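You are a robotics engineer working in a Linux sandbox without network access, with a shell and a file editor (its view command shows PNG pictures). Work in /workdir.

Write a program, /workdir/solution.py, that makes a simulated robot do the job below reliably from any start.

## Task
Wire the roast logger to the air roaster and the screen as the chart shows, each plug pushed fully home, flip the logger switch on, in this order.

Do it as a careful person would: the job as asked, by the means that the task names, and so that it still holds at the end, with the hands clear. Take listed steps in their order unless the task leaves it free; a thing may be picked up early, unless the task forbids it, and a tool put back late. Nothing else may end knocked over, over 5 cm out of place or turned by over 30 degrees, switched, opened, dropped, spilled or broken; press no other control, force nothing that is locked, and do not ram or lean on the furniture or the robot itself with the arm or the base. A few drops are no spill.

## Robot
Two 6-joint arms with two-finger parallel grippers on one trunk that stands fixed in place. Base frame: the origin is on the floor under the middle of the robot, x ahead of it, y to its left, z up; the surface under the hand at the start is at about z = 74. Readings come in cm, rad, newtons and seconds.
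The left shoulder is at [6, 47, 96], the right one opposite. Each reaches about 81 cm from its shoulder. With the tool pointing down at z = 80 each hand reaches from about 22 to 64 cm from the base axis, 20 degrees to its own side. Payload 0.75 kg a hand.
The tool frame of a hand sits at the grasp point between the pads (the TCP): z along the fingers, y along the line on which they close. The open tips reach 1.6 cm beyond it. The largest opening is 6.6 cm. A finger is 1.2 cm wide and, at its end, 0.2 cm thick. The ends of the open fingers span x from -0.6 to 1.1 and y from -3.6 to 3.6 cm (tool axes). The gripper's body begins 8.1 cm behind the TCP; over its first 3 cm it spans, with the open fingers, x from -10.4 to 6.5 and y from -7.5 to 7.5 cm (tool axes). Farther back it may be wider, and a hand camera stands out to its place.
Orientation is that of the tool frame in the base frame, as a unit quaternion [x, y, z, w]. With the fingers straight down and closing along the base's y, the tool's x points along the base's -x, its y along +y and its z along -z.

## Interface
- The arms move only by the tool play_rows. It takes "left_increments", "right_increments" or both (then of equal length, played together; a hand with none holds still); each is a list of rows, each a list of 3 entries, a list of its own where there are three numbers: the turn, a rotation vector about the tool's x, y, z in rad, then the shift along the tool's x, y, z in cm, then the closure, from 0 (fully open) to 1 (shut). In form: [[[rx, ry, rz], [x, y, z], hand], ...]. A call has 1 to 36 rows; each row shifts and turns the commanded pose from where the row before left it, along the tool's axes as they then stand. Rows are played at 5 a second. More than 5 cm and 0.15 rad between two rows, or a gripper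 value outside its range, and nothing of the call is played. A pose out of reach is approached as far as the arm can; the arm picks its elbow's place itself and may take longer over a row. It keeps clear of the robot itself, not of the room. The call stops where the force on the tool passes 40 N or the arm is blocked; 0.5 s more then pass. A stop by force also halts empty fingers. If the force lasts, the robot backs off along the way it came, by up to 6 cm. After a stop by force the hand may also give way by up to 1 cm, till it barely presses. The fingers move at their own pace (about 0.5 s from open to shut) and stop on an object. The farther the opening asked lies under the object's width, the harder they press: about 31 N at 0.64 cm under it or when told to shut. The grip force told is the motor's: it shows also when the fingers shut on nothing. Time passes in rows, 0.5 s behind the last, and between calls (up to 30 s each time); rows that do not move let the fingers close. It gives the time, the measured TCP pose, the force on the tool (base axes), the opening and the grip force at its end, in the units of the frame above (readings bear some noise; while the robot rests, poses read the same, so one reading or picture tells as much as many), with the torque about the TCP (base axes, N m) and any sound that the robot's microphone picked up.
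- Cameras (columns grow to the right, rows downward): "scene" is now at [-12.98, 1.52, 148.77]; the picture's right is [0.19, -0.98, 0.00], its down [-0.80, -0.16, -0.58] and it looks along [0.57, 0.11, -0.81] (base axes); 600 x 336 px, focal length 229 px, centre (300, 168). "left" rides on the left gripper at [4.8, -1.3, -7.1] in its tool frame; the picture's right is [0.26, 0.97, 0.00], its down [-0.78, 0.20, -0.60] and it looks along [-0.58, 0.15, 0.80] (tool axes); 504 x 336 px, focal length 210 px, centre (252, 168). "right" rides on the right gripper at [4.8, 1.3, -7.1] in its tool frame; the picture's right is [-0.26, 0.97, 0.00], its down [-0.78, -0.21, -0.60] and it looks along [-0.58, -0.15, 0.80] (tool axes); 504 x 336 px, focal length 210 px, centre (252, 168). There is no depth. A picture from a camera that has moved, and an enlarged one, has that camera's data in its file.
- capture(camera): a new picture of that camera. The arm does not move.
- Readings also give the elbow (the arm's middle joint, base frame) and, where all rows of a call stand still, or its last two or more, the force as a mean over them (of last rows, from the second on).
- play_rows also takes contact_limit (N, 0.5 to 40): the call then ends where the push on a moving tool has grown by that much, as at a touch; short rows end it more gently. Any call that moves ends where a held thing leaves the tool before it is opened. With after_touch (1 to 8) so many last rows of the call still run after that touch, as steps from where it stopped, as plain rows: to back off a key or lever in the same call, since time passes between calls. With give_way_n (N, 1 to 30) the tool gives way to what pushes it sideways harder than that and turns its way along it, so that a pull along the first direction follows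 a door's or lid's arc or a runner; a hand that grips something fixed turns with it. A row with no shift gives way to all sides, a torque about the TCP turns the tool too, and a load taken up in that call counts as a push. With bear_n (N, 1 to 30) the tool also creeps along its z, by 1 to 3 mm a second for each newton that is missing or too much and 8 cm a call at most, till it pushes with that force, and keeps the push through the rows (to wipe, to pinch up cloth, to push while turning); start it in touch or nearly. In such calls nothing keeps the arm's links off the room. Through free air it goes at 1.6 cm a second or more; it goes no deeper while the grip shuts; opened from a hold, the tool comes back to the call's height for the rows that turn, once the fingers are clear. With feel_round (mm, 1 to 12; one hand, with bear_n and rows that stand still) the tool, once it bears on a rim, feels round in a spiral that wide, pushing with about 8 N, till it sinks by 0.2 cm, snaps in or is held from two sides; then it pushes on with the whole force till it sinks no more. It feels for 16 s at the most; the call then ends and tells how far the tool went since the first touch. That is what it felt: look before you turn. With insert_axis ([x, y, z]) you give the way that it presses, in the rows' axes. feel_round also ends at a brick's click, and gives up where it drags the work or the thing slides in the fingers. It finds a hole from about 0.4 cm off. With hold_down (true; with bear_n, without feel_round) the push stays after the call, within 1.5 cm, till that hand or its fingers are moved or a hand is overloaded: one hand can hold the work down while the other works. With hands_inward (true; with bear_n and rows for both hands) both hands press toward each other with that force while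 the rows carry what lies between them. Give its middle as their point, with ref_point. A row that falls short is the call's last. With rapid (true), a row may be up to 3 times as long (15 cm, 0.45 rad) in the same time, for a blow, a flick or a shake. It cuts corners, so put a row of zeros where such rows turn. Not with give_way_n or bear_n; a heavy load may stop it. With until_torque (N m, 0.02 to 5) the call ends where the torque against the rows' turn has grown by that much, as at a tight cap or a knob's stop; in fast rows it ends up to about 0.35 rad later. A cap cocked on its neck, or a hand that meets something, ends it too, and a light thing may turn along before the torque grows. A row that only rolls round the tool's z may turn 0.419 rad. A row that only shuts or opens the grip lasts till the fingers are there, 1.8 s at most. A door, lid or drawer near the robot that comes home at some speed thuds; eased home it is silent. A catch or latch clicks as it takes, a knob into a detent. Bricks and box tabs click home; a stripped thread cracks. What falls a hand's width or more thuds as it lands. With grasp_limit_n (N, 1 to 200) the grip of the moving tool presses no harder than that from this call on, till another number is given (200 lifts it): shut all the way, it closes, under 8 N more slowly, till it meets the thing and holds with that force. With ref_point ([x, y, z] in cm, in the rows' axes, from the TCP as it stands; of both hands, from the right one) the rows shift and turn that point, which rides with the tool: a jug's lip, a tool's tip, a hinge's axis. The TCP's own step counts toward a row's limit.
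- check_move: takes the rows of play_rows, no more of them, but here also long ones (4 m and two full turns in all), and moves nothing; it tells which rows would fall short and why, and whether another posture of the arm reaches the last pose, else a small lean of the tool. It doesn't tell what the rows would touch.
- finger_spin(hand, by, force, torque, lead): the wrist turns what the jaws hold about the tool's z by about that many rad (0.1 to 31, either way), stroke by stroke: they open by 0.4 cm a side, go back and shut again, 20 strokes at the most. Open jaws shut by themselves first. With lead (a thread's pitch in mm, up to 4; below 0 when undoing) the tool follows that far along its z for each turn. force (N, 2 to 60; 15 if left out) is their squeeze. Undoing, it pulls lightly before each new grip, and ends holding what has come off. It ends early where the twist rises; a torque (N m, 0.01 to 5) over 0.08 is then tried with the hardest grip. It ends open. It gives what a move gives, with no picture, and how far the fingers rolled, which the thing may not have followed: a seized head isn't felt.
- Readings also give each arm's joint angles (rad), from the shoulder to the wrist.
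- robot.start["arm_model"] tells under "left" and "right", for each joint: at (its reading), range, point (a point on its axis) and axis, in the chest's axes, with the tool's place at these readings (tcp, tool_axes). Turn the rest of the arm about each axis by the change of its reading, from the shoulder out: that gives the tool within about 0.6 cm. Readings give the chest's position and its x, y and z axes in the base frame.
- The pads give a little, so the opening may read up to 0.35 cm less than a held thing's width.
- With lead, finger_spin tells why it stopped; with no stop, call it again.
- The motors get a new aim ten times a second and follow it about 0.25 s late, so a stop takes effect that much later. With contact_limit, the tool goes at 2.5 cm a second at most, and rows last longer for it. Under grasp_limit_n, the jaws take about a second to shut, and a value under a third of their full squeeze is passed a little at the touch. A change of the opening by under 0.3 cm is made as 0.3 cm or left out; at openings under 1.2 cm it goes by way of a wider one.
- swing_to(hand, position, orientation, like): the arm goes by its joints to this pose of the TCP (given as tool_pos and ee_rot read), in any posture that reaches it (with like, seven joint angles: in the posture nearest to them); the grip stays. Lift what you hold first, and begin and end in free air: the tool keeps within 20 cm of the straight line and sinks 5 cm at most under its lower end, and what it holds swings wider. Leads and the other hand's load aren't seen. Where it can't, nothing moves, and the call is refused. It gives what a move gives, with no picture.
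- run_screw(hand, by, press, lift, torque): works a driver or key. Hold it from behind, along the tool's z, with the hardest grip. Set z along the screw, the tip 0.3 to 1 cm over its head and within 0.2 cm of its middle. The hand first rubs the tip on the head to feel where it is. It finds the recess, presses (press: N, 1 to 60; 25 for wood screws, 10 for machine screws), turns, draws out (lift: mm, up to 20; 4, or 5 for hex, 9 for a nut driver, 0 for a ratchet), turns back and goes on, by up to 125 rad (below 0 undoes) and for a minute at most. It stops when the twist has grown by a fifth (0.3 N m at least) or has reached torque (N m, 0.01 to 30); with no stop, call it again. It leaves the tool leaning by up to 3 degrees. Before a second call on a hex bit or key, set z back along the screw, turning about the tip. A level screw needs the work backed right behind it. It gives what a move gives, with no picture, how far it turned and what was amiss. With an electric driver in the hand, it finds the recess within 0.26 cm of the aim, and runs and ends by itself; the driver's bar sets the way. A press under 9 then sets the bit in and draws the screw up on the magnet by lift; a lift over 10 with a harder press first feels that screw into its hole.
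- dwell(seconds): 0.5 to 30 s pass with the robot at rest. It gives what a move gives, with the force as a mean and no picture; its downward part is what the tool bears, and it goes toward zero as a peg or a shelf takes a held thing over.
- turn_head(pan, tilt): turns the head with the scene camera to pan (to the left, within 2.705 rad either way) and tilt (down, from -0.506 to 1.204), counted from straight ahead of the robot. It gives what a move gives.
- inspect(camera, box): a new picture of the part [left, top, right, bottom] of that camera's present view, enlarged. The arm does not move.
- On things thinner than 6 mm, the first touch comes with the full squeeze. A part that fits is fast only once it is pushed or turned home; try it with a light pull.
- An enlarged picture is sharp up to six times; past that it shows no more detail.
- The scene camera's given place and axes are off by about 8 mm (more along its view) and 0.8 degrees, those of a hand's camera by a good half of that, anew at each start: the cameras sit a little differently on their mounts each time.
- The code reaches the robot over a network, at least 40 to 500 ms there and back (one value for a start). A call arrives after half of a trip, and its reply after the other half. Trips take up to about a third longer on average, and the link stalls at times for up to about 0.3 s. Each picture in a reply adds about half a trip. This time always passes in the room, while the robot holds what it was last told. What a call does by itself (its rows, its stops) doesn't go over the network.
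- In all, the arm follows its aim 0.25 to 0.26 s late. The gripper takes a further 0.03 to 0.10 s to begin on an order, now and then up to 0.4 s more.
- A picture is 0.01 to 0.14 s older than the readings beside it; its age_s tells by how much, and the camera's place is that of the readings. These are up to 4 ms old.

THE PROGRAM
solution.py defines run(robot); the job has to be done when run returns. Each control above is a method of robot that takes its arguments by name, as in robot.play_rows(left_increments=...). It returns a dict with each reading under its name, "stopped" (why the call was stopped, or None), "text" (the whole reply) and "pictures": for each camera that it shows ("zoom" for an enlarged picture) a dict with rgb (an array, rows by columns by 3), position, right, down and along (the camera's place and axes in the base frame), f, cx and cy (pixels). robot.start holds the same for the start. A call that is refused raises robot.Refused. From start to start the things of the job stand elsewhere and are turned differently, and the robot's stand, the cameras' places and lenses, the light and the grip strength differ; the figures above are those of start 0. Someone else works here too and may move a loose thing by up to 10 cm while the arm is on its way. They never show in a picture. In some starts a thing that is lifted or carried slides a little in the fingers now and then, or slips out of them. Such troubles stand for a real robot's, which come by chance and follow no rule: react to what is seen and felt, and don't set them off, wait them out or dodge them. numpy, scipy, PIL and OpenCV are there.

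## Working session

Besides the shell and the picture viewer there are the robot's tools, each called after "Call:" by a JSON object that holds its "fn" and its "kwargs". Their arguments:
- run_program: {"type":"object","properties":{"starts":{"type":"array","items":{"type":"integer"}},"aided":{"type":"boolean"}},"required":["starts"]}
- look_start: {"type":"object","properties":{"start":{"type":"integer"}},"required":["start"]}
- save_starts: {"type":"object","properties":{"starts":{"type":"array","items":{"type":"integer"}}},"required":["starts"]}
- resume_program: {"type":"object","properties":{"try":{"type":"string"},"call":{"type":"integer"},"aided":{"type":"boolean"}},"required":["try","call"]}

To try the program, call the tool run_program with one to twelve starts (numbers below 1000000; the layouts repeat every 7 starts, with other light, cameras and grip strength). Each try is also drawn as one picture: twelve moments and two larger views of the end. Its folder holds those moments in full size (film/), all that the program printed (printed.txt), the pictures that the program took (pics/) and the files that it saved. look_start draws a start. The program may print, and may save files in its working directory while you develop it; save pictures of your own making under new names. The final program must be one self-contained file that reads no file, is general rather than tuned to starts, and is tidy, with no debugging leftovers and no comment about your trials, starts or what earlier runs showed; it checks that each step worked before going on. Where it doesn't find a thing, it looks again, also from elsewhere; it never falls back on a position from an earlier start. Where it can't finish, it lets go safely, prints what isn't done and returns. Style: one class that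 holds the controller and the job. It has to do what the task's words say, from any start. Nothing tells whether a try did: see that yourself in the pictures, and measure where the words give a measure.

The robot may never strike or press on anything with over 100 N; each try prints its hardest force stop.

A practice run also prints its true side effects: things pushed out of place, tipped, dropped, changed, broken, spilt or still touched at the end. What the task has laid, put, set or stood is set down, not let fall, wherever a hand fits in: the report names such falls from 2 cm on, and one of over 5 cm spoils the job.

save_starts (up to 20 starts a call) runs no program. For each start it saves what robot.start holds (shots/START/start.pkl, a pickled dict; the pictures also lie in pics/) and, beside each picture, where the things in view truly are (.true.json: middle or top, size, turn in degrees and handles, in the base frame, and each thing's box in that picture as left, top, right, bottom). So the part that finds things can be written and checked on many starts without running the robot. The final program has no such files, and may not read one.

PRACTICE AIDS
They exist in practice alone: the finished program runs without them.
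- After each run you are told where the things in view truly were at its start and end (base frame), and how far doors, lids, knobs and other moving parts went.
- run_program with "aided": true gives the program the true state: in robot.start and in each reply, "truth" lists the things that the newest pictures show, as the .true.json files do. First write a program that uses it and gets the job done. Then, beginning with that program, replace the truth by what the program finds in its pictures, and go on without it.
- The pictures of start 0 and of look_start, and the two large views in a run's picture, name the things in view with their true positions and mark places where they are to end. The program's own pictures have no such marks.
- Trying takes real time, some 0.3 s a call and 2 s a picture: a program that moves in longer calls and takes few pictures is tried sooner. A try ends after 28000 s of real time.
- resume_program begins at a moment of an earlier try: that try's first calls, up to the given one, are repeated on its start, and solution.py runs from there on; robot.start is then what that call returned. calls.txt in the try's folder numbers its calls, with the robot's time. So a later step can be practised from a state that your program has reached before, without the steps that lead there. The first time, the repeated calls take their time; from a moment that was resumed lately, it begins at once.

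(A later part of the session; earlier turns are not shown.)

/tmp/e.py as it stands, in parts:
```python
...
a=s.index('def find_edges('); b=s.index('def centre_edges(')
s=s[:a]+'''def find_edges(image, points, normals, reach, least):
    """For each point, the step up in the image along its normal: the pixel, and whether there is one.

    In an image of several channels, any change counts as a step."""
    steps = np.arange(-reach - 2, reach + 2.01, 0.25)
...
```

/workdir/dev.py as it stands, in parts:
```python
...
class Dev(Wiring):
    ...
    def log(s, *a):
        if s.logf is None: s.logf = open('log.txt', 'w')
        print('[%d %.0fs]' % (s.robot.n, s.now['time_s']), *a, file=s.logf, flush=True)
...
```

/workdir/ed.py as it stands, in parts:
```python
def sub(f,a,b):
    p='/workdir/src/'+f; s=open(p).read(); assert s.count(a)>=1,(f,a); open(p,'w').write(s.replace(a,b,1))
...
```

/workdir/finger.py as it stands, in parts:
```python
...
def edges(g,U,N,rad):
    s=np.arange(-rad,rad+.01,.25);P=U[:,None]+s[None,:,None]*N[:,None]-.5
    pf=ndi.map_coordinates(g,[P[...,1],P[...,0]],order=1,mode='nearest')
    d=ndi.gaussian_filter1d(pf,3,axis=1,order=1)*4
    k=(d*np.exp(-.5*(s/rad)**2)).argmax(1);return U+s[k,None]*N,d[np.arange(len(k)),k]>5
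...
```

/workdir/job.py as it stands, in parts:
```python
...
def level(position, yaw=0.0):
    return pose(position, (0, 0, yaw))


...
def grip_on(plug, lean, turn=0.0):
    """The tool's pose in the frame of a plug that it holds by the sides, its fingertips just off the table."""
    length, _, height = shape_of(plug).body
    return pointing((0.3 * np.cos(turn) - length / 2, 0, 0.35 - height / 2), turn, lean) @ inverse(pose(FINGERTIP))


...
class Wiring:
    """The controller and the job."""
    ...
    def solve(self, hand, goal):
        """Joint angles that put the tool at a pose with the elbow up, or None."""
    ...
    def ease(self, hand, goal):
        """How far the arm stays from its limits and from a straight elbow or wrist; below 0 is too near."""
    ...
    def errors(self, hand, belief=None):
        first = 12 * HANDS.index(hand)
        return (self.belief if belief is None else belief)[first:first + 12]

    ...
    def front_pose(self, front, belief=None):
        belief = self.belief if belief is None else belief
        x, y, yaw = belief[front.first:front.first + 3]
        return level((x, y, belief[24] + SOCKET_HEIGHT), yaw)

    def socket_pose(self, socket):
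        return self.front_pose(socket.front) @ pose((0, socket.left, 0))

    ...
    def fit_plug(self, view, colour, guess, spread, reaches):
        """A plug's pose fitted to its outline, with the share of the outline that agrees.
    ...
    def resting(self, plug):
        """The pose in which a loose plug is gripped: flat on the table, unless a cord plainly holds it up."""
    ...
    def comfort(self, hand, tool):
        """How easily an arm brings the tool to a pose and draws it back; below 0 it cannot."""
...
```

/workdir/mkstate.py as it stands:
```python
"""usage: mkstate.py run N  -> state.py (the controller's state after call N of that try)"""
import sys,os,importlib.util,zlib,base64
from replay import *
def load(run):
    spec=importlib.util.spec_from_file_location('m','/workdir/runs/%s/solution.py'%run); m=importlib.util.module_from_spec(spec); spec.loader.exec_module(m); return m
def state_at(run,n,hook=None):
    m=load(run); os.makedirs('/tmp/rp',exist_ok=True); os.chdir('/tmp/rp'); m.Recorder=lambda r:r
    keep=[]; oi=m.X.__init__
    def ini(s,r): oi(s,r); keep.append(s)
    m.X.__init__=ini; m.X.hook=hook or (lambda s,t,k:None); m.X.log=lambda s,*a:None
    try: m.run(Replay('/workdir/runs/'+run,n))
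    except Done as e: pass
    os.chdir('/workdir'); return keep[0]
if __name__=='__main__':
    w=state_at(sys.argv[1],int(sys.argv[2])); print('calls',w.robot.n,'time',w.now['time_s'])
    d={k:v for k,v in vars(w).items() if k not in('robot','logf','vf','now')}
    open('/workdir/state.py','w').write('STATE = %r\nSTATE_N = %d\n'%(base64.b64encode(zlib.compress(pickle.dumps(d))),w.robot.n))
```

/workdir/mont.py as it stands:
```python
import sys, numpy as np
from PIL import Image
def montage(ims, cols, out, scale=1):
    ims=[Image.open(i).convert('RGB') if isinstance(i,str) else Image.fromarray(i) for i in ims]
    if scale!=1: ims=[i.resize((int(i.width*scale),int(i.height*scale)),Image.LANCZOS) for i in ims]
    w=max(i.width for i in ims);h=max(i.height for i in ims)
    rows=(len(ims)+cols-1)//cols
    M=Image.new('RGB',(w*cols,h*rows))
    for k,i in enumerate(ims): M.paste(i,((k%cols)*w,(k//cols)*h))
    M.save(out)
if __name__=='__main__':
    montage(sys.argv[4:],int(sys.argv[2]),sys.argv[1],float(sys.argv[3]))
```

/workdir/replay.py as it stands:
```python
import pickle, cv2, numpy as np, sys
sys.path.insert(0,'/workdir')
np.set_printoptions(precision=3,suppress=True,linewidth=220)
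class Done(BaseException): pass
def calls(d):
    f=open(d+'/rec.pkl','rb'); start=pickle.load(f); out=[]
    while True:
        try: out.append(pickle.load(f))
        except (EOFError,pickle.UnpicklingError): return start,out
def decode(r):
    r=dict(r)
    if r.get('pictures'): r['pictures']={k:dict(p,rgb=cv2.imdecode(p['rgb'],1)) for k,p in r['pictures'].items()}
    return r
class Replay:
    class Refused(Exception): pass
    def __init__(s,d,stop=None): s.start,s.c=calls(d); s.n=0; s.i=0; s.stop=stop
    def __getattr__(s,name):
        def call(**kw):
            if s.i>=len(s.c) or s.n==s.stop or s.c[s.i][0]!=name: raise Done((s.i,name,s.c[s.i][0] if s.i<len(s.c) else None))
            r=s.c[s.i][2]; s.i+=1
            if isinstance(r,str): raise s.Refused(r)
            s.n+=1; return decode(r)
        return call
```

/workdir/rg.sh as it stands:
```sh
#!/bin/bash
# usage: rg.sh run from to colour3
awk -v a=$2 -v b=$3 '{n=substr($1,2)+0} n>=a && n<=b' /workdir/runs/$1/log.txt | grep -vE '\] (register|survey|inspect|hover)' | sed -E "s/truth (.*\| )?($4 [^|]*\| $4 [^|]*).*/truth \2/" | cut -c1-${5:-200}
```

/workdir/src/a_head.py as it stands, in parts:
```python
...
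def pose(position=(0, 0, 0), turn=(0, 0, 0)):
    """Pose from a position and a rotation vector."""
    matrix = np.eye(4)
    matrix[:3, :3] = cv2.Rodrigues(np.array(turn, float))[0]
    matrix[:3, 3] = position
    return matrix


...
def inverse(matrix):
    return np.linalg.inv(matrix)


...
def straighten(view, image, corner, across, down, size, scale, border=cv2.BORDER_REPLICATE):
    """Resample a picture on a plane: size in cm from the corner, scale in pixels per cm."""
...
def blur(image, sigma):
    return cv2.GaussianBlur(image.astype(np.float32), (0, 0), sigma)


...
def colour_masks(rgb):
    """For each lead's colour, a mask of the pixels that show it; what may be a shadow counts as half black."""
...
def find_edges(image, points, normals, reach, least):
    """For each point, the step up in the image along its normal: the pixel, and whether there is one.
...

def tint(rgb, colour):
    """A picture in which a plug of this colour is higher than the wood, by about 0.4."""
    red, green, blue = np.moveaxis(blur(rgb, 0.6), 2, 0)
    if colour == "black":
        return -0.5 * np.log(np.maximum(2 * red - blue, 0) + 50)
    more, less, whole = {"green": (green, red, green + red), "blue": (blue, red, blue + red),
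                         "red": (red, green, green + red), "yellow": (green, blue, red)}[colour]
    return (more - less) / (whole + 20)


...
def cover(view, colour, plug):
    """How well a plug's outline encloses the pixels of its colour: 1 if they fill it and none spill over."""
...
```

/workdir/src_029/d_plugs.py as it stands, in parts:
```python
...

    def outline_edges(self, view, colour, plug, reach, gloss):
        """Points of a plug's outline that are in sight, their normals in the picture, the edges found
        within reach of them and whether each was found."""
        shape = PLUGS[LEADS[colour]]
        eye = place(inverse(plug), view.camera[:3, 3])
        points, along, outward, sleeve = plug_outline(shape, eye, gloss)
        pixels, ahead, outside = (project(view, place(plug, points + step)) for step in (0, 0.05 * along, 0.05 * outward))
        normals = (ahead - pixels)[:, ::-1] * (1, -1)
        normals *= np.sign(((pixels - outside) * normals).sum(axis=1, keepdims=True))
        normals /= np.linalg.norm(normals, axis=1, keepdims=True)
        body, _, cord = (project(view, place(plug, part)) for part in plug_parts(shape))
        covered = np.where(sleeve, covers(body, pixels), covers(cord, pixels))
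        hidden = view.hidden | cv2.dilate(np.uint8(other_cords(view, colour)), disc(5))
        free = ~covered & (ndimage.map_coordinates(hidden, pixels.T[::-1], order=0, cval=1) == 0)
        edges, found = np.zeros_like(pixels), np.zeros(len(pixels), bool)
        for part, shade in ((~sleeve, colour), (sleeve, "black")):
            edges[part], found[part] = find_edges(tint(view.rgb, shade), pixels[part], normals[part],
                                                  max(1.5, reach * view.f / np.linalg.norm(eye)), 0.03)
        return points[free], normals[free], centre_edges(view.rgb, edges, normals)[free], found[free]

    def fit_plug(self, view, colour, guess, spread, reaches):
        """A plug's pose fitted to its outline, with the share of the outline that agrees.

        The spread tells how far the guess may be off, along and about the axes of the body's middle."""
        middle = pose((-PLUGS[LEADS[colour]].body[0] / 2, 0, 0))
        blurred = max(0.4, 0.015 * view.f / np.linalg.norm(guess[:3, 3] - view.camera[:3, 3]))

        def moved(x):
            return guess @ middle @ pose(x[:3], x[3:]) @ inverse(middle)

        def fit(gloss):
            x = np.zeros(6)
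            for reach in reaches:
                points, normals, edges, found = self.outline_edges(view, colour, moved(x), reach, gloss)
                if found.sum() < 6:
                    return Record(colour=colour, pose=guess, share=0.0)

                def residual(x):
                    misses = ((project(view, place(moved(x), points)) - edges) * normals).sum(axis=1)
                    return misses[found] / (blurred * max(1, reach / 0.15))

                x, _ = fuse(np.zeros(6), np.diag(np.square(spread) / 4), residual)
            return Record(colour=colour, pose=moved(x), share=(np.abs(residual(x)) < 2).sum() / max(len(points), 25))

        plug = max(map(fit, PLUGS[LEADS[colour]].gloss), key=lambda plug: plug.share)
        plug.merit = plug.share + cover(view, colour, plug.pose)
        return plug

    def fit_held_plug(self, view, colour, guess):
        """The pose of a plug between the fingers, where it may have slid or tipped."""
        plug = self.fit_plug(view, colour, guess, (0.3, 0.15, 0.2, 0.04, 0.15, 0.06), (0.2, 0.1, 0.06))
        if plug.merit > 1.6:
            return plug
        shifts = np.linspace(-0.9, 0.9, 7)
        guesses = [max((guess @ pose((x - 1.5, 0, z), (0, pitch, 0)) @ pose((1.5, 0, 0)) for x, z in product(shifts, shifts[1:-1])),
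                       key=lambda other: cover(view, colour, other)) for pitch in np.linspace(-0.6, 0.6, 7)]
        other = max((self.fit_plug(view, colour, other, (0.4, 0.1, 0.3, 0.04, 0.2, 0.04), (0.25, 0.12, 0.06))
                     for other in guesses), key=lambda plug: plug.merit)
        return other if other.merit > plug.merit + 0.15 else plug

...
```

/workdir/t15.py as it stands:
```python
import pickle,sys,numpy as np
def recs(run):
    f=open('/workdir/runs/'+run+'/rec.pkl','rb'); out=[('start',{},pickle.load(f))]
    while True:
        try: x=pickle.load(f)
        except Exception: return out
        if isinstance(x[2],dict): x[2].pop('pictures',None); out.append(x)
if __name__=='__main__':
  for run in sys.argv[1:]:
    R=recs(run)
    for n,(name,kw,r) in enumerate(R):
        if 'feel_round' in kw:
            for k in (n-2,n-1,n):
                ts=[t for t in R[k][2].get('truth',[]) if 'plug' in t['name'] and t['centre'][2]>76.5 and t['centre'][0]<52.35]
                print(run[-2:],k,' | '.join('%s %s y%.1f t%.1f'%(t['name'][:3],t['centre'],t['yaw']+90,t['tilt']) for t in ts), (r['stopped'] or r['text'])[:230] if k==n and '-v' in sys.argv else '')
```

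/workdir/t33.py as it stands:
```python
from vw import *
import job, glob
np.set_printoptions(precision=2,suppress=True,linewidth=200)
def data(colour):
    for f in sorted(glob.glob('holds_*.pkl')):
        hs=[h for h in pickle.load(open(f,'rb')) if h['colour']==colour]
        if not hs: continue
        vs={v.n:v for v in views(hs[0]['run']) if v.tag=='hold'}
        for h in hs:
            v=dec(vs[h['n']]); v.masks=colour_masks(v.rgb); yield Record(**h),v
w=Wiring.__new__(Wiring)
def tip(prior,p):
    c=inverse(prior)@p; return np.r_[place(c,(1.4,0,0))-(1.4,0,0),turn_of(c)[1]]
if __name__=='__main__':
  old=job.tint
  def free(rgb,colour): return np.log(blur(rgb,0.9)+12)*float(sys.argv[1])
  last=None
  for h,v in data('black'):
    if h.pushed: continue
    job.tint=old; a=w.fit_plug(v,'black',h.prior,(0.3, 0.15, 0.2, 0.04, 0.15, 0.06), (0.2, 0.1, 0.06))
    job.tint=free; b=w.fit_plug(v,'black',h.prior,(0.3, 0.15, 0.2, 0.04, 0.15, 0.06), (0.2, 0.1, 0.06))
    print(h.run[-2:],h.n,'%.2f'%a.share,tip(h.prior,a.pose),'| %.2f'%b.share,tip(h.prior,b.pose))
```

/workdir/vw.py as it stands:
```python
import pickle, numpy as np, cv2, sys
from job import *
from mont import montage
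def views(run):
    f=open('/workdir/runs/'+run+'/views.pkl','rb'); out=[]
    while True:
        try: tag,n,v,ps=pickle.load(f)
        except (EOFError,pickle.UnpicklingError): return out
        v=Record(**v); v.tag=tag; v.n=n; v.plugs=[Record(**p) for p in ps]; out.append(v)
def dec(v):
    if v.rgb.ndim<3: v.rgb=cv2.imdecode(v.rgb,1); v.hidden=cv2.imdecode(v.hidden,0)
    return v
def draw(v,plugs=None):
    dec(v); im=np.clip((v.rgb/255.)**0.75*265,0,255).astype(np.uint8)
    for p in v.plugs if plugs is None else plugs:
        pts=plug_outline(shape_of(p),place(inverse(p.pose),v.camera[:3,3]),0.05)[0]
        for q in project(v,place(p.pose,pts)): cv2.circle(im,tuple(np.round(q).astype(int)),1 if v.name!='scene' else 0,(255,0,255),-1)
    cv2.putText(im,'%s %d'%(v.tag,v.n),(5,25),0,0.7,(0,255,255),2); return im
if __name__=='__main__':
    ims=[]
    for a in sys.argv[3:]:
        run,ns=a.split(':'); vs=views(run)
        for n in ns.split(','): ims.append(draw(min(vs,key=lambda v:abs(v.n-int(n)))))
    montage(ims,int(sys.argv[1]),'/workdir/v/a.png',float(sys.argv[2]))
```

```bash
cd /workdir && cat t25.py && cat > t34.py <<'E'
from t33 import *
old=job.tint
def free(rgb,colour): return np.log(blur(rgb,0.9)+12)*0.7 if colour=='black' else old(rgb,colour)
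for run in sys.argv[1:]:
  for v in views(run):
    if v.tag=='near':
        p=v.plugs[0]; dec(v); v.masks=colour_masks(v.rgb)
        if p.colour!='black' and v.n%3: continue
        g=p.pose@pose((0.15,-0.1,0),(0,0,0.04))
        job.tint=old; a=w.fit_plug(v,p.colour,g,(0.4, 0.4, 0.2, 0.03, 0.03, 0.2),(0.3,0.15,0.08))
        job.tint=free; b=w.fit_plug(v,p.colour,g,(0.4, 0.4, 0.2, 0.03, 0.03, 0.2),(0.3,0.15,0.08))
        print(run[-2:],v.n,p.colour[:3],'%.2f'%a.share,tip(p.pose,a.pose),'| %.2f'%b.share,tip(p.pose,b.pose))
E
python3 t34.py 029_start2{0,1,2,3,4,5}
```

```text
# loose-plug detection against truth: usage t25.py colours runs...
import sys,time,os
from vw import *
from t15 import recs
np.set_printoptions(precision=1,suppress=True,linewidth=200)
w=Wiring.__new__(Wiring); vars(w).update(pickle.load(open('w18.pkl','rb')))
ims=[]; hit=miss=false=0; seen=set()
for run in sys.argv[2:]:
    tf='runs/%s/truth.pkl'%run
    if not os.path.exists(tf): pickle.dump([r[2].get('truth',[]) for r in recs(run)],open(tf,'wb'))
    T=pickle.load(open(tf,'rb'))
    for v in views(run):
        if v.tag not in('survey','hover'): continue
        for colour in sys.argv[1].split(','):
            ts=[t for t in T[v.n] if t['name']==colour+' plug' and not(t['centre'][2]>77.9 and t['centre'][0]>51.5)]
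            dec(v); mid=on_plane(v,np.array(v.rgb.shape[1::-1])/2,level((0,0,74.6))); size=(34,44) if v.tag=='survey' else (9,9)
            if v.tag=='survey': mid=np.array([37,mid[1]])
            px=[project(v,t['centre']) for t in ts]
            ins=[t for t,p in zip(ts,px) if (np.abs(np.array(t['centre'][:2])-mid[:2])<np.array(size)/2-1.5).all() and (p>25).all() and (p<np.array(v.rgb.shape[1::-1])-25).all()]
            key=(run,v.tag,colour,round(mid[1]/20),str([np.round(t['centre']) for t in ins]))
            if not ins or key in seen: continue
            seen.add(key); v.masks=colour_masks(v.rgb); ps=w.find_plugs(v,colour,mid,size); bad=False
            def same(p,t): return np.linalg.norm((middle_of(p)-t['centre'])[:2])<1.8 and abs(wrap(yaw_of(p.pose)-np.radians(t['yaw']+90)))<0.4
            for t in ins:
                if any(same(p,t) for p in ps): hit+=1
                else: miss+=1; bad=True; print('MISS',run,v.tag,v.n,colour,t['centre'],t['yaw']+90,t['tilt'])
            for p in ps:
                if not any(same(p,t) for t in ts): false+=1; bad=True; print('FALSE',run,v.tag,v.n,colour,middle_of(p),'%.0f'%np.degrees(yaw_of(p.pose)),'score %.2f share %.2f merit %.2f'%(p.score,p.share,p.merit))
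            if bad: ims.append(draw(v,ps))
print('hit',hit,'miss',miss,'false',false)
if ims: montage(ims[:9],3,'/workdir/v/a.png',0.9)
20 160 bla 1.00 [ 0. -0. -0.  0.] | 1.00 [ 0. -0. -0.  0.]
20 180 bla 1.00 [ 0.   -0.   -0.01  0.  ] | 0.98 [-0.    0.01  0.01 -0.  ]
20 216 bla 0.98 [ 0.01  0.   -0.   -0.  ] | 0.94 [ 0.01  0.   -0.   -0.  ]
20 258 bla 1.00 [ 0.01  0.   -0.   -0.  ] | 0.83 [ 0.04  0.01 -0.01 -0.  ]
20 312 yel 1.00 [ 0.01 -0.   -0.   -0.  ] | 1.00 [ 0.01 -0.   -0.   -0.  ]
20 348 gre 0.98 [-0.  0.  0. -0.] | 1.00 [-0.  0.  0. -0.]
20 477 blu 0.89 [ 0.01 -0.04  0.02 -0.01] | 0.89 [ 0.01 -0.04  0.02 -0.01]
21 120 red 1.00 [ 0.02  0.   -0.02  0.  ] | 1.00 [ 0.02 -0.   -0.02  0.  ]
21 177 gre 1.00 [-0.01 -0.    0.01  0.  ] | 1.00 [-0.01 -0.    0.01 -0.  ]
21 292 bla 1.00 [ 0. -0. -0.  0.] | 1.00 [ 0.   -0.   -0.01  0.  ]
21 312 bla 1.00 [-0.    0.   -0.01  0.  ] | 1.00 [-0.    0.   -0.01  0.  ]
21 359 bla 0.96 [ 0.27  0.02 -0.11 -0.02] | 0.86 [ 0.28  0.03 -0.11 -0.02]
21 465 gre 0.98 [-0.01 -0.    0.01 -0.  ] | 0.98 [-0.01 -0.    0.01 -0.  ]
21 486 gre 0.95 [-0.  0.  0. -0.] | 1.00 [-0. -0.  0. -0.]
21 552 gre 0.94 [-0.01  0.    0.    0.  ] | 0.95 [-0.01 -0.    0.    0.  ]
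22 123 red 1.00 [ 0.   -0.   -0.01  0.  ] | 1.00 [ 0.   -0.   -0.01  0.  ]
22 156 gre 1.00 [-0.  0.  0. -0.] | 1.00 [-0.  0.  0. -0.]
22 279 bla 1.00 [-0.   -0.   -0.02  0.01] | 1.00 [-0.   -0.   -0.02  0.01]
22 299 bla 1.00 [-0.01  0.   -0.01  0.01] | 1.00 [-0.01  0.   -0.01  0.01]
22 324 bla 1.00 [-0.01 -0.   -0.01  0.01] | 1.00 [-0.01 -0.   -0.01  0.01]
22 376 bla 1.00 [-0.04  0.   -0.02  0.02] | 0.90 [ 0.17  0.01 -0.09 -0.01]
22 480 blu 1.00 [ 0. -0.  0. -0.] | 1.00 [ 0. -0.  0. -0.]
23 155 bla 0.98 [ 0. -0. -0.  0.] | 1.00 [ 0.  0.  0. -0.]
23 175 bla 1.00 [-0.    0.   -0.01  0.  ] | 1.00 [-0.   -0.   -0.01  0.  ]
23 244 bla 1.00 [ 0.03  0.01 -0.03  0.01] | 0.85 [ 0.1   0.05 -0.04 -0.02]
23 270 gre 1.00 [ 0.01 -0.01 -0.   -0.  ] | 1.00 [ 0.01 -0.01 -0.   -0.  ]
23 324 gre 0.98 [-0. -0.  0.  0.] | 0.98 [-0.01 -0.    0.    0.  ]
23 359 bla 0.98 [-0.01 -0.    0.01  0.  ] | 0.98 [ 0.17  0.   -0.13  0.  ]
24 125 bla 1.00 [ 0.02  0.   -0.   -0.  ] | 1.00 [ 0.02  0.   -0.   -0.  ]
24 151 bla 0.98 [-0.01 -0.    0.    0.  ] | 1.00 [ 0.   -0.   -0.01  0.  ]
24 171 bla 0.98 [-0.01  0.   -0.01  0.01] | 1.00 [-0.01  0.   -0.01  0.01]
24 309 bla 0.60 [ 1.03 -0.88  1.61  0.01] | 0.66 [ 0.07 -0.03  0.05  0.01]
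25 96 yel 1.00 [-0. -0.  0.  0.] | 1.00 [-0. -0.  0. -0.]
25 171 bla 1.00 [ 0.   -0.   -0.01  0.  ] | 1.00 [ 0.   -0.   -0.01  0.  ]
25 191 bla 1.00 [-0.    0.   -0.01  0.01] | 1.00 [-0.01  0.   -0.    0.  ]
25 243 bla 0.95 [-0.02  0.01 -0.01  0.01] | 1.00 [ 0.13  0.06 -0.05 -0.  ]
25 261 bla 0.96 [-0.03  0.    0.    0.  ] | 0.98 [ 0.11 -0.04 -0.04 -0.01]
25 300 yel 0.97 [ 0.02 -0.01 -0.01 -0.  ] | 0.97 [ 0.02 -0.01 -0.01 -0.  ]
25 357 gre 0.94 [-0.  0. -0.  0.] | 1.00 [-0.02  0.   -0.    0.01]
25 422 bla 0.90 [ 0.02  0.   -0.   -0.  ] | 0.96 [ 0.04 -0.    0.06 -0.02]
25 440 bla 1.00 [-0.01  0.   -0.01  0.01] | 1.00 [-0.01  0.   -0.01  0.01]
```

```bash
cd /workdir && cat > /tmp/e.py <<'E'
from ed import *
sub('a_head.py','''def tint(rgb, colour):
    """A picture in which a plug of this colour is higher than the wood, by about 0.4."""
''','''def tint(rgb, colour, on_wood):
    """A picture in which a plug of this colour is higher than the wood, by about 0.4.

    Black may look lighter or darker than other backgrounds, so there all three channels are kept."""
    if colour == "black" and not on_wood:
        return 0.7 * np.log(blur(rgb, 0.9) + 12)
''')
sub('d_plugs.py','def outline_edges(self, view, colour, plug, reach, gloss):','def outline_edges(self, view, colour, tints, plug, reach, gloss):')
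sub('d_plugs.py','''        for part, shade in ((~sleeve, colour), (sleeve, "black")):
            edges[part], found[part] = find_edges(tint(view.rgb, shade), pixels[part], normals[part],''','''        for part, image in zip((~sleeve, sleeve), tints):
            edges[part], found[part] = find_edges(image, pixels[part], normals[part],''')
sub('d_plugs.py','def fit_plug(self, view, colour, guess, spread, reaches):','def fit_plug(self, view, colour, guess, spread, reaches, on_wood=True):')
sub('d_plugs.py','''        def moved(x):
            return guess @ middle''','''        tints = [tint(view.rgb, shade, on_wood) for shade in (colour, "black")]

        def moved(x):
            return guess @ middle''')
sub('d_plugs.py','guess[:3, 3] - view.camera[:3, 3]))\n\n        tints','guess[:3, 3] - view.camera[:3, 3]))\n        tints')
sub('d_plugs.py','self.outline_edges(view, colour, moved(x), reach, gloss)','self.outline_edges(view, colour, tints, moved(x), reach, gloss)')
sub('d_plugs.py','''return Record(colour=colour, pose=guess, share=0.0)''','''return Record(colour=colour, pose=guess, agreeing=0, share=0.0)''')
sub('d_plugs.py','''            return Record(colour=colour, pose=moved(x), share=(np.abs(residual(x)) < 2).sum() / max(len(points), 25))''','''            agreeing = (np.abs(residual(x)) < 2).sum()
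            return Record(colour=colour, pose=moved(x), agreeing=agreeing, share=agreeing / max(len(points), 25))''')
sub('d_plugs.py','(0.2, 0.1, 0.06))\n        if plug.merit > 1.6','(0.2, 0.1, 0.06), False)\n        if plug.merit > 1.6')
sub('d_plugs.py','(0.25, 0.12, 0.06))\n','(0.25, 0.12, 0.06), False)\n')
E
python3 /tmp/e.py; ./build.sh x_cls.py x_job.py; cat > t35.py <<'E'
from t33 import *
import time
slides=[(0,0,0),(0.3,0,0),(-0.5,0,0),(0,-0.3,0),(0,0,0.2),(0,0,-0.2),(-0.6,-0.3,0.3),(0.5,0.3,-0.3)]
out=[]
for colour in sys.argv[1].split(','):
  ref={}
  for h,v in data(colour):
    if h.pushed or (h.n!=h.first and h.n%(3 if colour=='black' else 7)): continue
    key=(h.run,h.first); C=inverse(v.camera)
    if key not in ref: ref[key]=C@w.fit_plug(v,colour,h.prior,(0.15, 0.1, 0.1, 0.04, 0.05, 0.04), (0.2, 0.1, 0.06),False).pose
    true=v.camera@ref[key]
    for x,z,p in slides:
        guess=true@inverse(pose((x-1.2,0,z),(0,p,0))@pose((1.2,0,0)))
        tight=w.fit_plug(v,colour,guess,(0.3, 0.15, 0.2, 0.04, 0.15, 0.06), (0.2, 0.1, 0.06),False)
        shifts = np.linspace(-0.9, 0.9, 7)
        guesses = [max((guess @ pose((a - 1.5, 0, b), (0, pitch, 0)) @ pose((1.5, 0, 0)) for a, b in product(shifts, shifts[1:-1])),
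                       key=lambda other: cover(v, colour, other)) for pitch in np.linspace(-0.6, 0.6, 7)] if h.n%2 or (x,z,p)==(0,0,0) else []
        wide=[w.fit_plug(v, colour, other, (0.4, 0.1, 0.3, 0.04, 0.2, 0.04), (0.25, 0.12, 0.06),False) for other in guesses]
        out.append(dict(colour=colour,key=key,n=h.n,slide=(x,z,p),fits=[(f.agreeing,f.share,f.merit,tip(true,f.pose),tip(guess,f.pose)) for f in [tight]+wide]))
pickle.dump(out,open('slides_%s.pkl'%sys.argv[1][:3],'wb')); print(len(out))
E
time (OMP_NUM_THREADS=1 python3 t35.py black & OMP_NUM_THREADS=1 python3 t35.py yellow,blue,green; wait)
```

```text
328
600/workdir/job.py:1113: RuntimeWarning: invalid value encountered in divide
  normals /= np.linalg.norm(normals, axis=1, keepdims=True)

real	1m43.629s
user	2m49.997s
sys	0m0.784s
```

```bash
cd /workdir && cat > t36.py <<'E'
import pickle,numpy as np,collections
np.set_printoptions(precision=2,suppress=True,linewidth=200)
def ok(e): return abs(e[0])<0.35 and np.hypot(e[1],e[2])<0.16 and abs(e[3])<0.08
for f in ('slides_bla.pkl','slides_yel.pkl'):
    D=pickle.load(open(f,'rb'))
    for name,rule in (('now',lambda t,ws:(lambda b:(b if t[2]<=1.6 and b and b[2]>t[2]+.15 else t))(max(ws,key=lambda f:f[2],default=None))),
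                      ('agree',lambda t,ws:(lambda b:(b if t[1]<0.85 and b and b[0]>t[0]+3 and b[1]>0.8 else t))(max(ws,key=lambda f:f[0]*f[1],default=None))),
                      ('both',lambda t,ws:(lambda b:(b if t[1]<0.85 and b and b[0]>t[0]+3 and b[1]>0.8 and b[2]>t[2] else t))(max(ws,key=lambda f:f[0]*f[2],default=None)))):
      for thr in (0.75,0.82):
        c=collections.Counter()
        for d in D:
            if len(d['fits'])==1: continue
            b=rule(d['fits'][0],d['fits'][1:])
            c[('still' if d['slide']==(0,0,0) else 'slid', ('good' if ok(b[3]) else 'WRONG') if b[1]>thr else 'unclear')]+=1
        print(f[7:10],name,thr,sorted(c.items()))
    s=np.array([d['fits'][0][:3] for d in D if d['slide']==(0,0,0)]); print(np.percentile(s,[0,5,20,50,95],axis=0).T)
    s=np.array([d['fits'][0][:3] for d in D if not ok(d['fits'][0][3])]); print(len(s),np.percentile(s,[5,50,80,95,100],axis=0).T)
E
python3 t36.py
```

```text
bla now 0.75 [(('slid', 'WRONG'), 37), (('slid', 'good'), 105), (('slid', 'unclear'), 5), (('still', 'WRONG'), 5), (('still', 'good'), 36)]
bla now 0.82 [(('slid', 'WRONG'), 33), (('slid', 'good'), 94), (('slid', 'unclear'), 20), (('still', 'WRONG'), 5), (('still', 'good'), 33), (('still', 'unclear'), 3)]
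bla agree 0.75 [(('slid', 'WRONG'), 48), (('slid', 'good'), 85), (('slid', 'unclear'), 14), (('still', 'WRONG'), 9), (('still', 'good'), 32)]
bla agree 0.82 [(('slid', 'WRONG'), 46), (('slid', 'good'), 79), (('slid', 'unclear'), 22), (('still', 'WRONG'), 9), (('still', 'good'), 31), (('still', 'unclear'), 1)]
bla both 0.75 [(('slid', 'WRONG'), 42), (('slid', 'good'), 91), (('slid', 'unclear'), 14), (('still', 'WRONG'), 6), (('still', 'good'), 34), (('still', 'unclear'), 1)]
bla both 0.82 [(('slid', 'WRONG'), 40), (('slid', 'good'), 84), (('slid', 'unclear'), 23), (('still', 'WRONG'), 6), (('still', 'good'), 33), (('still', 'unclear'), 2)]
[[15.   17.   22.   25.   30.  ]
 [ 0.6   0.68  0.82  0.89  1.  ]
 [ 0.86  0.97  1.3   1.52  1.71]]
151 [[11.   20.   26.   34.   36.  ]
 [ 0.4   0.67  0.8   0.9   1.  ]
 [ 0.68  1.15  1.35  1.5   1.63]]
yel now 0.75 [(('slid', 'WRONG'), 6), (('slid', 'good'), 350), (('slid', 'unclear'), 1), (('still', 'good'), 75)]
yel now 0.82 [(('slid', 'WRONG'), 6), (('slid', 'good'), 347), (('slid', 'unclear'), 4), (('still', 'good'), 73), (('still', 'unclear'), 2)]
yel agree 0.75 [(('slid', 'WRONG'), 10), (('slid', 'good'), 347), (('still', 'WRONG'), 1), (('still', 'good'), 74)]
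yel agree 0.82 [(('slid', 'WRONG'), 9), (('slid', 'good'), 347), (('slid', 'unclear'), 1), (('still', 'WRONG'), 1), (('still', 'good'), 73), (('still', 'unclear'), 1)]
yel both 0.75 [(('slid', 'WRONG'), 11), (('slid', 'good'), 345), (('slid', 'unclear'), 1), (('still', 'WRONG'), 1), (('still', 'good'), 74)]
yel both 0.82 [(('slid', 'WRONG'), 11), (('slid', 'good'), 345), (('slid', 'unclear'), 1), (('still', 'WRONG'), 1), (('still', 'good'), 73), (('still', 'unclear'), 1)]
[[20.   21.7  27.   36.   43.  ]
 [ 0.8   0.84  0.95  0.98  1.  ]
 [ 1.04  1.36  1.58  1.84  1.9 ]]
147 [[ 6.   15.   21.   25.7  31.  ]
 [ 0.18  0.45  0.61  0.75  0.83]
 [ 0.54  1.05  1.32  1.49  1.58]]
```

```bash
cd /workdir && cat > mkw.py <<'E'
import sys,pickle
from mkstate import *
w=state_at(sys.argv[1],int(sys.argv[2]))
d={k:v for k,v in vars(w).items() if k not in('robot','logf','vf')}
pickle.dump(d,open('/workdir/'+sys.argv[3],'wb'))
E
python3 mkw.py 029_start21 147 w21.pkl >/dev/null; cat > t37.py <<'E'
from job import *
import pickle
np.set_printoptions(precision=2,suppress=True,linewidth=200)
w=Wiring.__new__(Wiring); vars(w).update(pickle.load(open('w21.pkl','rb')))
print(w.errors('left')[:6], w.model['left'].limits.T, w.row_of_fronts,[w.front_pose(f)[:3,3] for f in w.fronts])
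so=max(w.sockets,key=lambda s:w.socket_pose(s)[1,3])
p=Record(colour='green',pose=level((46.2,36.2,74.7),-0.61))
for lean in (0.05,0.18,0.29,0.42,0.55,0.66):
    t=w.socket_pose(so)@grip_on(p,lean); u=w.resting(p)@grip_on(p,lean)
    print(lean,'%.2f %.2f'%(w.comfort('left',t),w.ease('left',t)),w.solve('left',t),w.solve('left',t@pose((0,0,-7))),'%.2f'%w.comfort('left',u),w.solve('left',u))
E
python3 t37.py
```

```text
[ 0.01  0.   -0.01  0.02 -0.05  0.03] [[-3.05 -1.82  0.03 -3.05 -1.83 -3.05]
 [ 3.05  1.22  3.11  3.05  2.2   3.05]] 54.10372504536101 [array([54.91, 25.68, 78.25]), array([54.43, -4.39, 78.25]), array([ 54.1 , -31.39,  78.25])]
0.05 -1.00 0.52 [ 0.29  0.68  1.45 -0.02  0.96  0.28] [ 0.29  0.56  1.42 -0.01  1.12  0.28] 0.50 [ 0.24  0.53  1.91  0.03  0.65 -0.39]
0.18 -1.00 0.58 [ 0.3   0.61  1.6  -0.07  0.76  0.34] [ 0.31  0.46  1.61 -0.07  0.91  0.33] 0.32 [ 0.22  0.48  2.02  0.15  0.47 -0.52]
0.29 -1.00 0.44 [ 0.32  0.57  1.71 -0.15  0.59  0.42] [ 0.33  0.39  1.75 -0.13  0.73  0.4 ] 0.18 [ 0.19  0.46  2.11  0.36  0.33 -0.75]
0.42 -1.00 0.25 [ 0.34  0.53  1.83 -0.33  0.41  0.6 ] [ 0.36  0.32  1.91 -0.28  0.53  0.56] 0.06 [ 0.16  0.44  2.2   1.    0.21 -1.41]
0.55 -1.00 0.10 [ 0.36  0.51  1.93 -0.79  0.25  1.06] [ 0.39  0.28  2.05 -0.6   0.35  0.9 ] -0.48 [ 0.12  0.45  2.28  1.9   0.26 -2.34]
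0.66 -1.00 -0.19 [ 0.37  0.5   2.01 -1.57  0.22  1.86] [ 0.42  0.27  2.16 -1.21  0.26  1.53] -0.84 [ 0.09  0.47  2.34  2.26  0.4  -2.73]
```

```bash
cd /workdir && cat > sv.py <<'E'
"""usage: sv.py cols scale run:n1,n2 -> plan views stitched from the three survey pictures before each call"""
from vw import *
ims=[]
for a in sys.argv[3:]:
    run,ns=a.split(':'); vs=[v for v in views(run) if v.tag=='survey']
    for n in map(int,ns.split(',')):
        three=[v for v in vs if v.n<=n][-3:]; sc=8; parts=[]
        for v,(l,r) in zip(three,((48,17),(17,-17),(-17,-44))):
            dec(v); parts.append(straighten(v,v.rgb,(58,l,75),(0,-1,0),(-1,0,0),(l-r,32),sc))
        im=np.hstack(parts); im=np.clip((im/255.)**0.75*265,0,255).astype(np.uint8)
        cv2.putText(im,'%s %d'%(run[-2:],n),(5,245),0,0.7,(0,0,0),2); ims.append(im)
montage(ims,int(sys.argv[1]),'/workdir/v/a.png',float(sys.argv[2]))
E
python3 sv.py 2 1.0 029_start24:119,202,235,301 029_start25:164,237,273,415 029_start23:202,238
```

```text
(no output)
```

View /workdir/v/a.png

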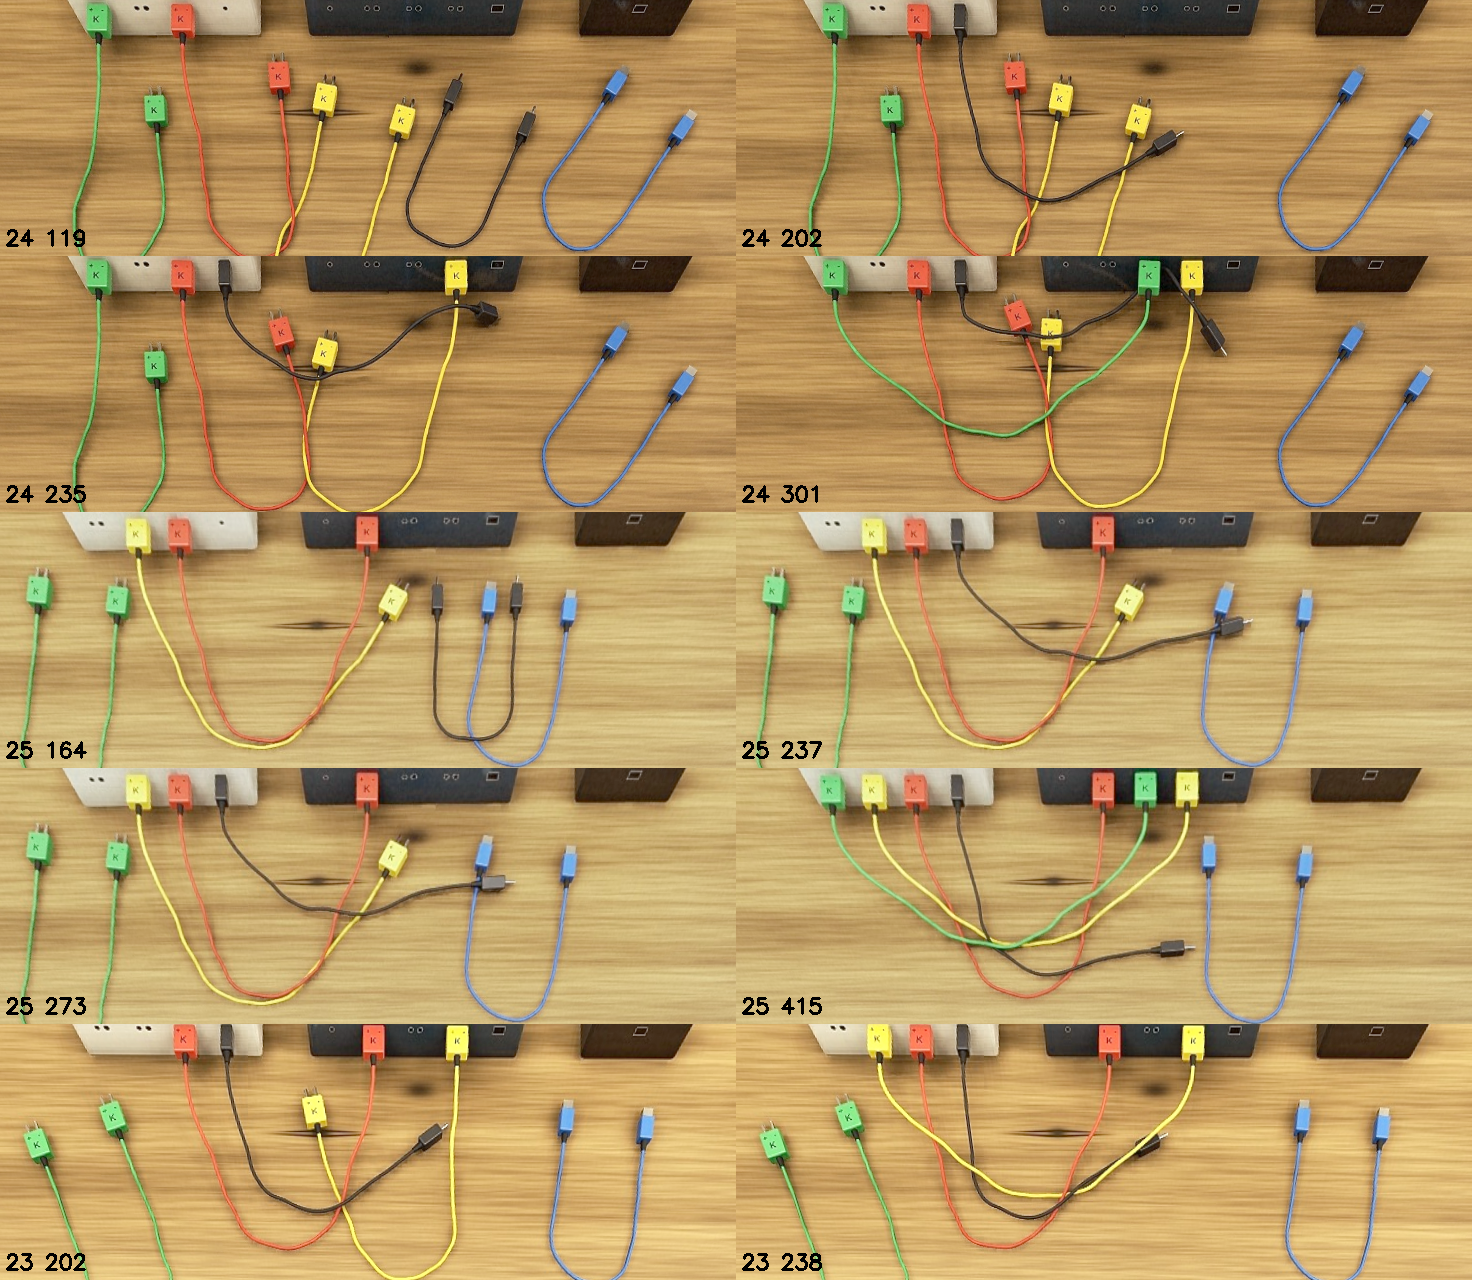

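```bash
cd /workdir && for r in 20 24 25; do grep -B4 -E 'trouble what=the fingers' runs/029_start$r/log.txt | grep -E 'near|miss|shut|trouble|STOP' | cut -c1-170; done; ./rg.sh 029_start23 306 312 gre 170;  python3 vw.py 4 0.75 029_start20:455,458,474,477 029_start24:336,341,345,309 029_start25:418,422,436,440
```

```text
[457 1029s] near crossing=1.0359446337942568 back=6.5 share=0.927 p=[39.509  8.38  74.886] r=[ 1.108  0.069 -0.028]
[460 1036s] miss d=[-0.047 -0.087 -0.092]
[461 1038s] shut width=0.55
[461 1038s] trouble what=the fingers did not close on the blue plug alone
[309 568s] near crossing=None back=3.5 share=0.667 p=[ 47.839 -11.024  74.324] r=[-2.208  0.489 -0.225]
[311 573s] miss d=[-0.058 -0.052 -0.095]
[312 574s] shut width=0.94
[312 574s] trouble what=the fingers did not close on the black plug alone
[341 619s] near crossing=1.107842860055845 back=6.5 share=0.867 p=[51.926 13.448 74.792] r=[ 0.405 -0.     0.005]
[344 626s] miss d=[-0.092 -0.943 -1.28 ]
[345 626s] STOP stopped in row 3 (left hand): the held thing left the tool; the commanded pose is now the measured one
[345 630s] shut width=0.0
[345 630s] trouble what=the fingers did not close on the red plug alone
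[243 452s] near crossing=None back=3.5 share=0.929 p=[ 43.589 -15.223  74.894] r=[-1.457  0.064 -0.935]
[245 456s] miss d=[-0.052 -0.086  0.078]
[246 457s] shut width=1.82
[246 457s] trouble what=the fingers did not close on the black plug alone
[261 487s] near crossing=None back=3.5 share=0.959 p=[ 43.585 -15.149  74.886] r=[-1.498  0.075  0.539]
[263 491s] miss d=[-0.053 -0.01  -0.159]
[264 493s] shut width=1.77
[264 493s] trouble what=the fingers did not close on the black plug alone
[422 805s] near crossing=None back=3.5 share=0.917 p=[35.68  -8.465 74.743] r=[-1.495 -0.013 -0.005]
[424 809s] miss d=[-0.122  0.091 -0.156]
[425 811s] trouble what=the fingers did not close on the black cord alone
[306 626s] entered p=[-1.34   0.067 -0.12 ]
[307 630s] pushed force=7 heard= p=[-0.636 -0.031 -0.067] f=[-12.6  -6.4   0.5] why=
[307 630s]   truth gre 40.8,38.9,74.6 y76 t90 | gre 51.9,-3.5,78.2 y0 t91 
[308 630s] hold share=0.95 merit=1.831 along=-0.08 across=0.026 r=[ 0.002 -0.008 -0.   ] slid=False
[308 630s] gap p=[-0.639 -0.008 -0.06 ] tip=[ 0.861 -0.01  -0.049] r=[ 0.    -0.007 -0.001] sure=True
[309 636s] pushed force=11 heard= p=[-0.401  0.002 -0.098] f=[-17.   -4.6   3.5] why=
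[309 636s]   truth gre 40.8,38.8,74.6 y76 t90 | gre 52.1,-3.5,78.1 y0 t91 
[310 636s] HEARD snap
[310 643s] pushed force=16 heard=snap p=[ 0.039 -0.039 -0.082] f=[-14.8   5.    2.9] why=
[310 643s]   truth gre 40.8,38.6,74.6 y77 t90 | gre 52.5,-3.5,78.2 y1 t91 
[311 643s] STOP stopped in row 5 (right hand): the force on the tool passed its limit at 40 N (the readings are from after the stop); the commanded pose is now the measur
[311 644s] pushed force=20 heard=snap p=[ 0.049 -0.006 -0.061] f=[3.2 4.9 3.5] why=): the force on the tool passed its limit 
[311 644s]   truth gre 40.8,38.6,74.6 y77 t90 | gre 52.5,-3.5,78.2 y0 t91 
[312 646s] pushed force=0 heard=snap p=[ 0.047 -0.002 -0.072] f=[-0.5  2.5  5.5] why=
[312 646s]   truth gre 40.8,38.6,74.6 y77 t90 | gre 52.5,-3.5,78.2 y0 t91 
```

View /workdir/v/a.png

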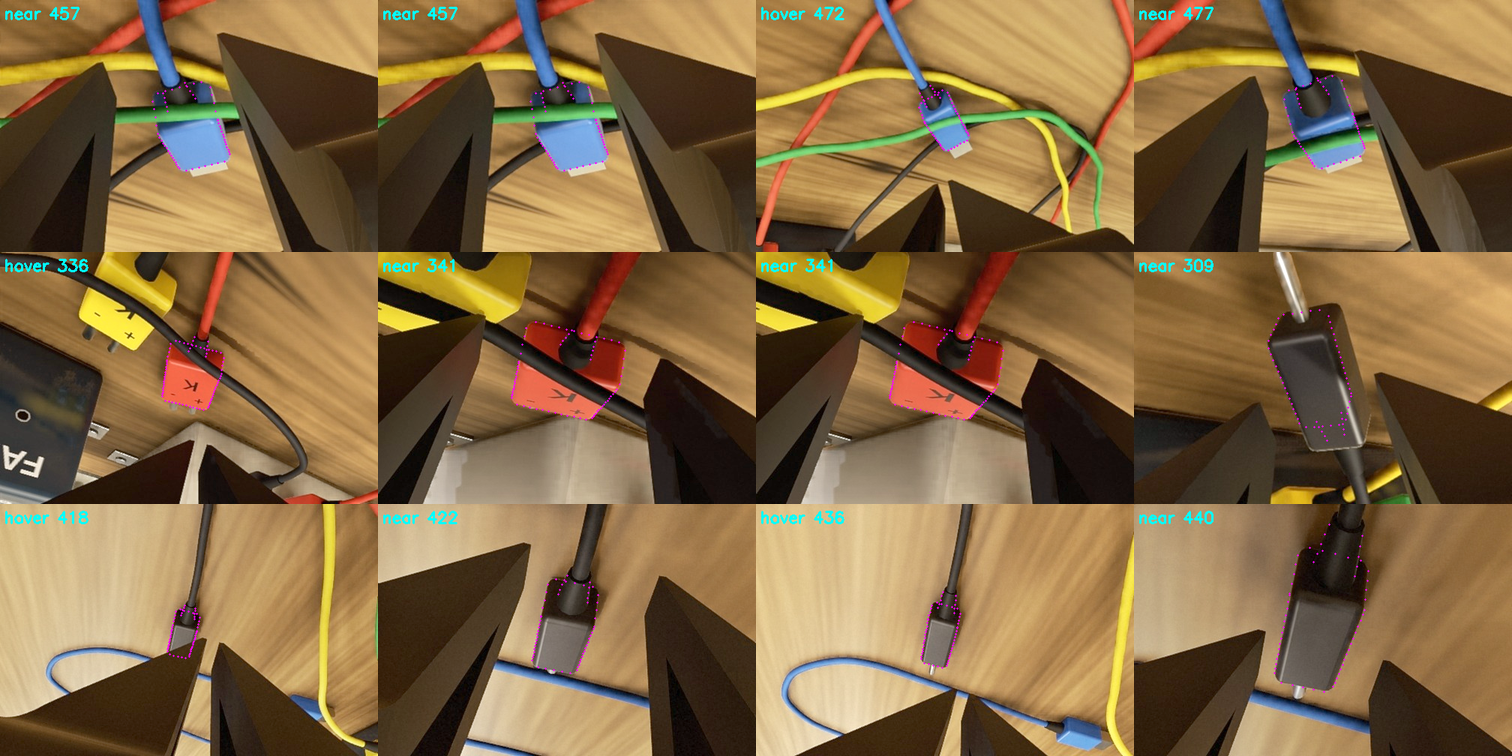

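```bash
cd /workdir && ./rg.sh 029_start21 191 217 gre 170 | grep -E 'truth|move'; python3 t25.py green,red,yellow,black,blue 029_start21 029_start24 029_start25 029_start20 029_start22 029_start23
```

```text
[191 345s] move colour=green p=[43.699 34.984 74.58 ] yaw=-1.185 to=33.178 hand=left ease=-1.0 lean=0.419 roll=0.0
[191 345s]   truth gre 42.1,37.0,74.6 y-69 t90 | gre 38.3,29.5,74.6 y-34 t90 
[213 384s] move colour=green p=[37.034 38.379 74.642] yaw=1.586 to=33.178 hand=left ease=-1.0 lean=0.419 roll=0.0
[213 384s]   truth gre 36.0,37.2,74.6 y-89 t90 | gre 38.3,29.5,74.6 y-34 t90 
[217 394s]   truth gre 36.0,37.2,74.6 y-89 t90 | gre 38.3,29.5,74.6 y-34 t90 
MISS 029_start21 survey 211 green [36.0, 37.2, 74.6] -89.0 90
FALSE 029_start21 survey 211 green [37.1 36.8 74.6] 91 score 1.97 share 0.92 merit 1.74
MISS 029_start24 survey 234 black [50.2, -12.7, 75.8] -74.0 53
FALSE 029_start24 survey 234 black [ 51.  -12.8  74.8] -136 score 1.60 share 0.80 merit 1.32
MISS 029_start24 survey 300 black [47.0, -11.4, 76.2] 165.0 56
FALSE 029_start24 survey 300 black [ 48.  -11.6  75. ] -140 score 2.02 share 1.00 merit 1.72
MISS 029_start24 hover 305 black [47.0, -11.4, 76.2] 165.0 56
FALSE 029_start24 hover 305 black [ 47.1 -11.2  76.2] -125 score 2.01 share 0.92 merit 1.70
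FALSE 029_start24 hover 305 black [ 48.7 -10.   74.9] 46 score 1.56 share 0.57 merit 1.15
MISS 029_start24 survey 320 black [47.6, -11.6, 75.9] 168.0 51
FALSE 029_start24 survey 320 black [ 48.7 -11.8  74.7] -145 score 1.80 share 0.87 merit 1.50
MISS 029_start24 hover 325 black [47.6, -11.6, 75.9] 168.0 51
FALSE 029_start24 hover 325 black [ 47.8 -11.4  75.8] -117 score 1.98 share 0.89 merit 1.63
FALSE 029_start25 survey 236 black [ 43.2 -12.9  75.2] 112 score 1.43 share 0.62 merit 0.96
FALSE 029_start25 hover 257 black [ 44.  -12.1  76.8] 90 score 1.38 share 0.58 merit 1.08
hit 245 miss 6 false 9
```

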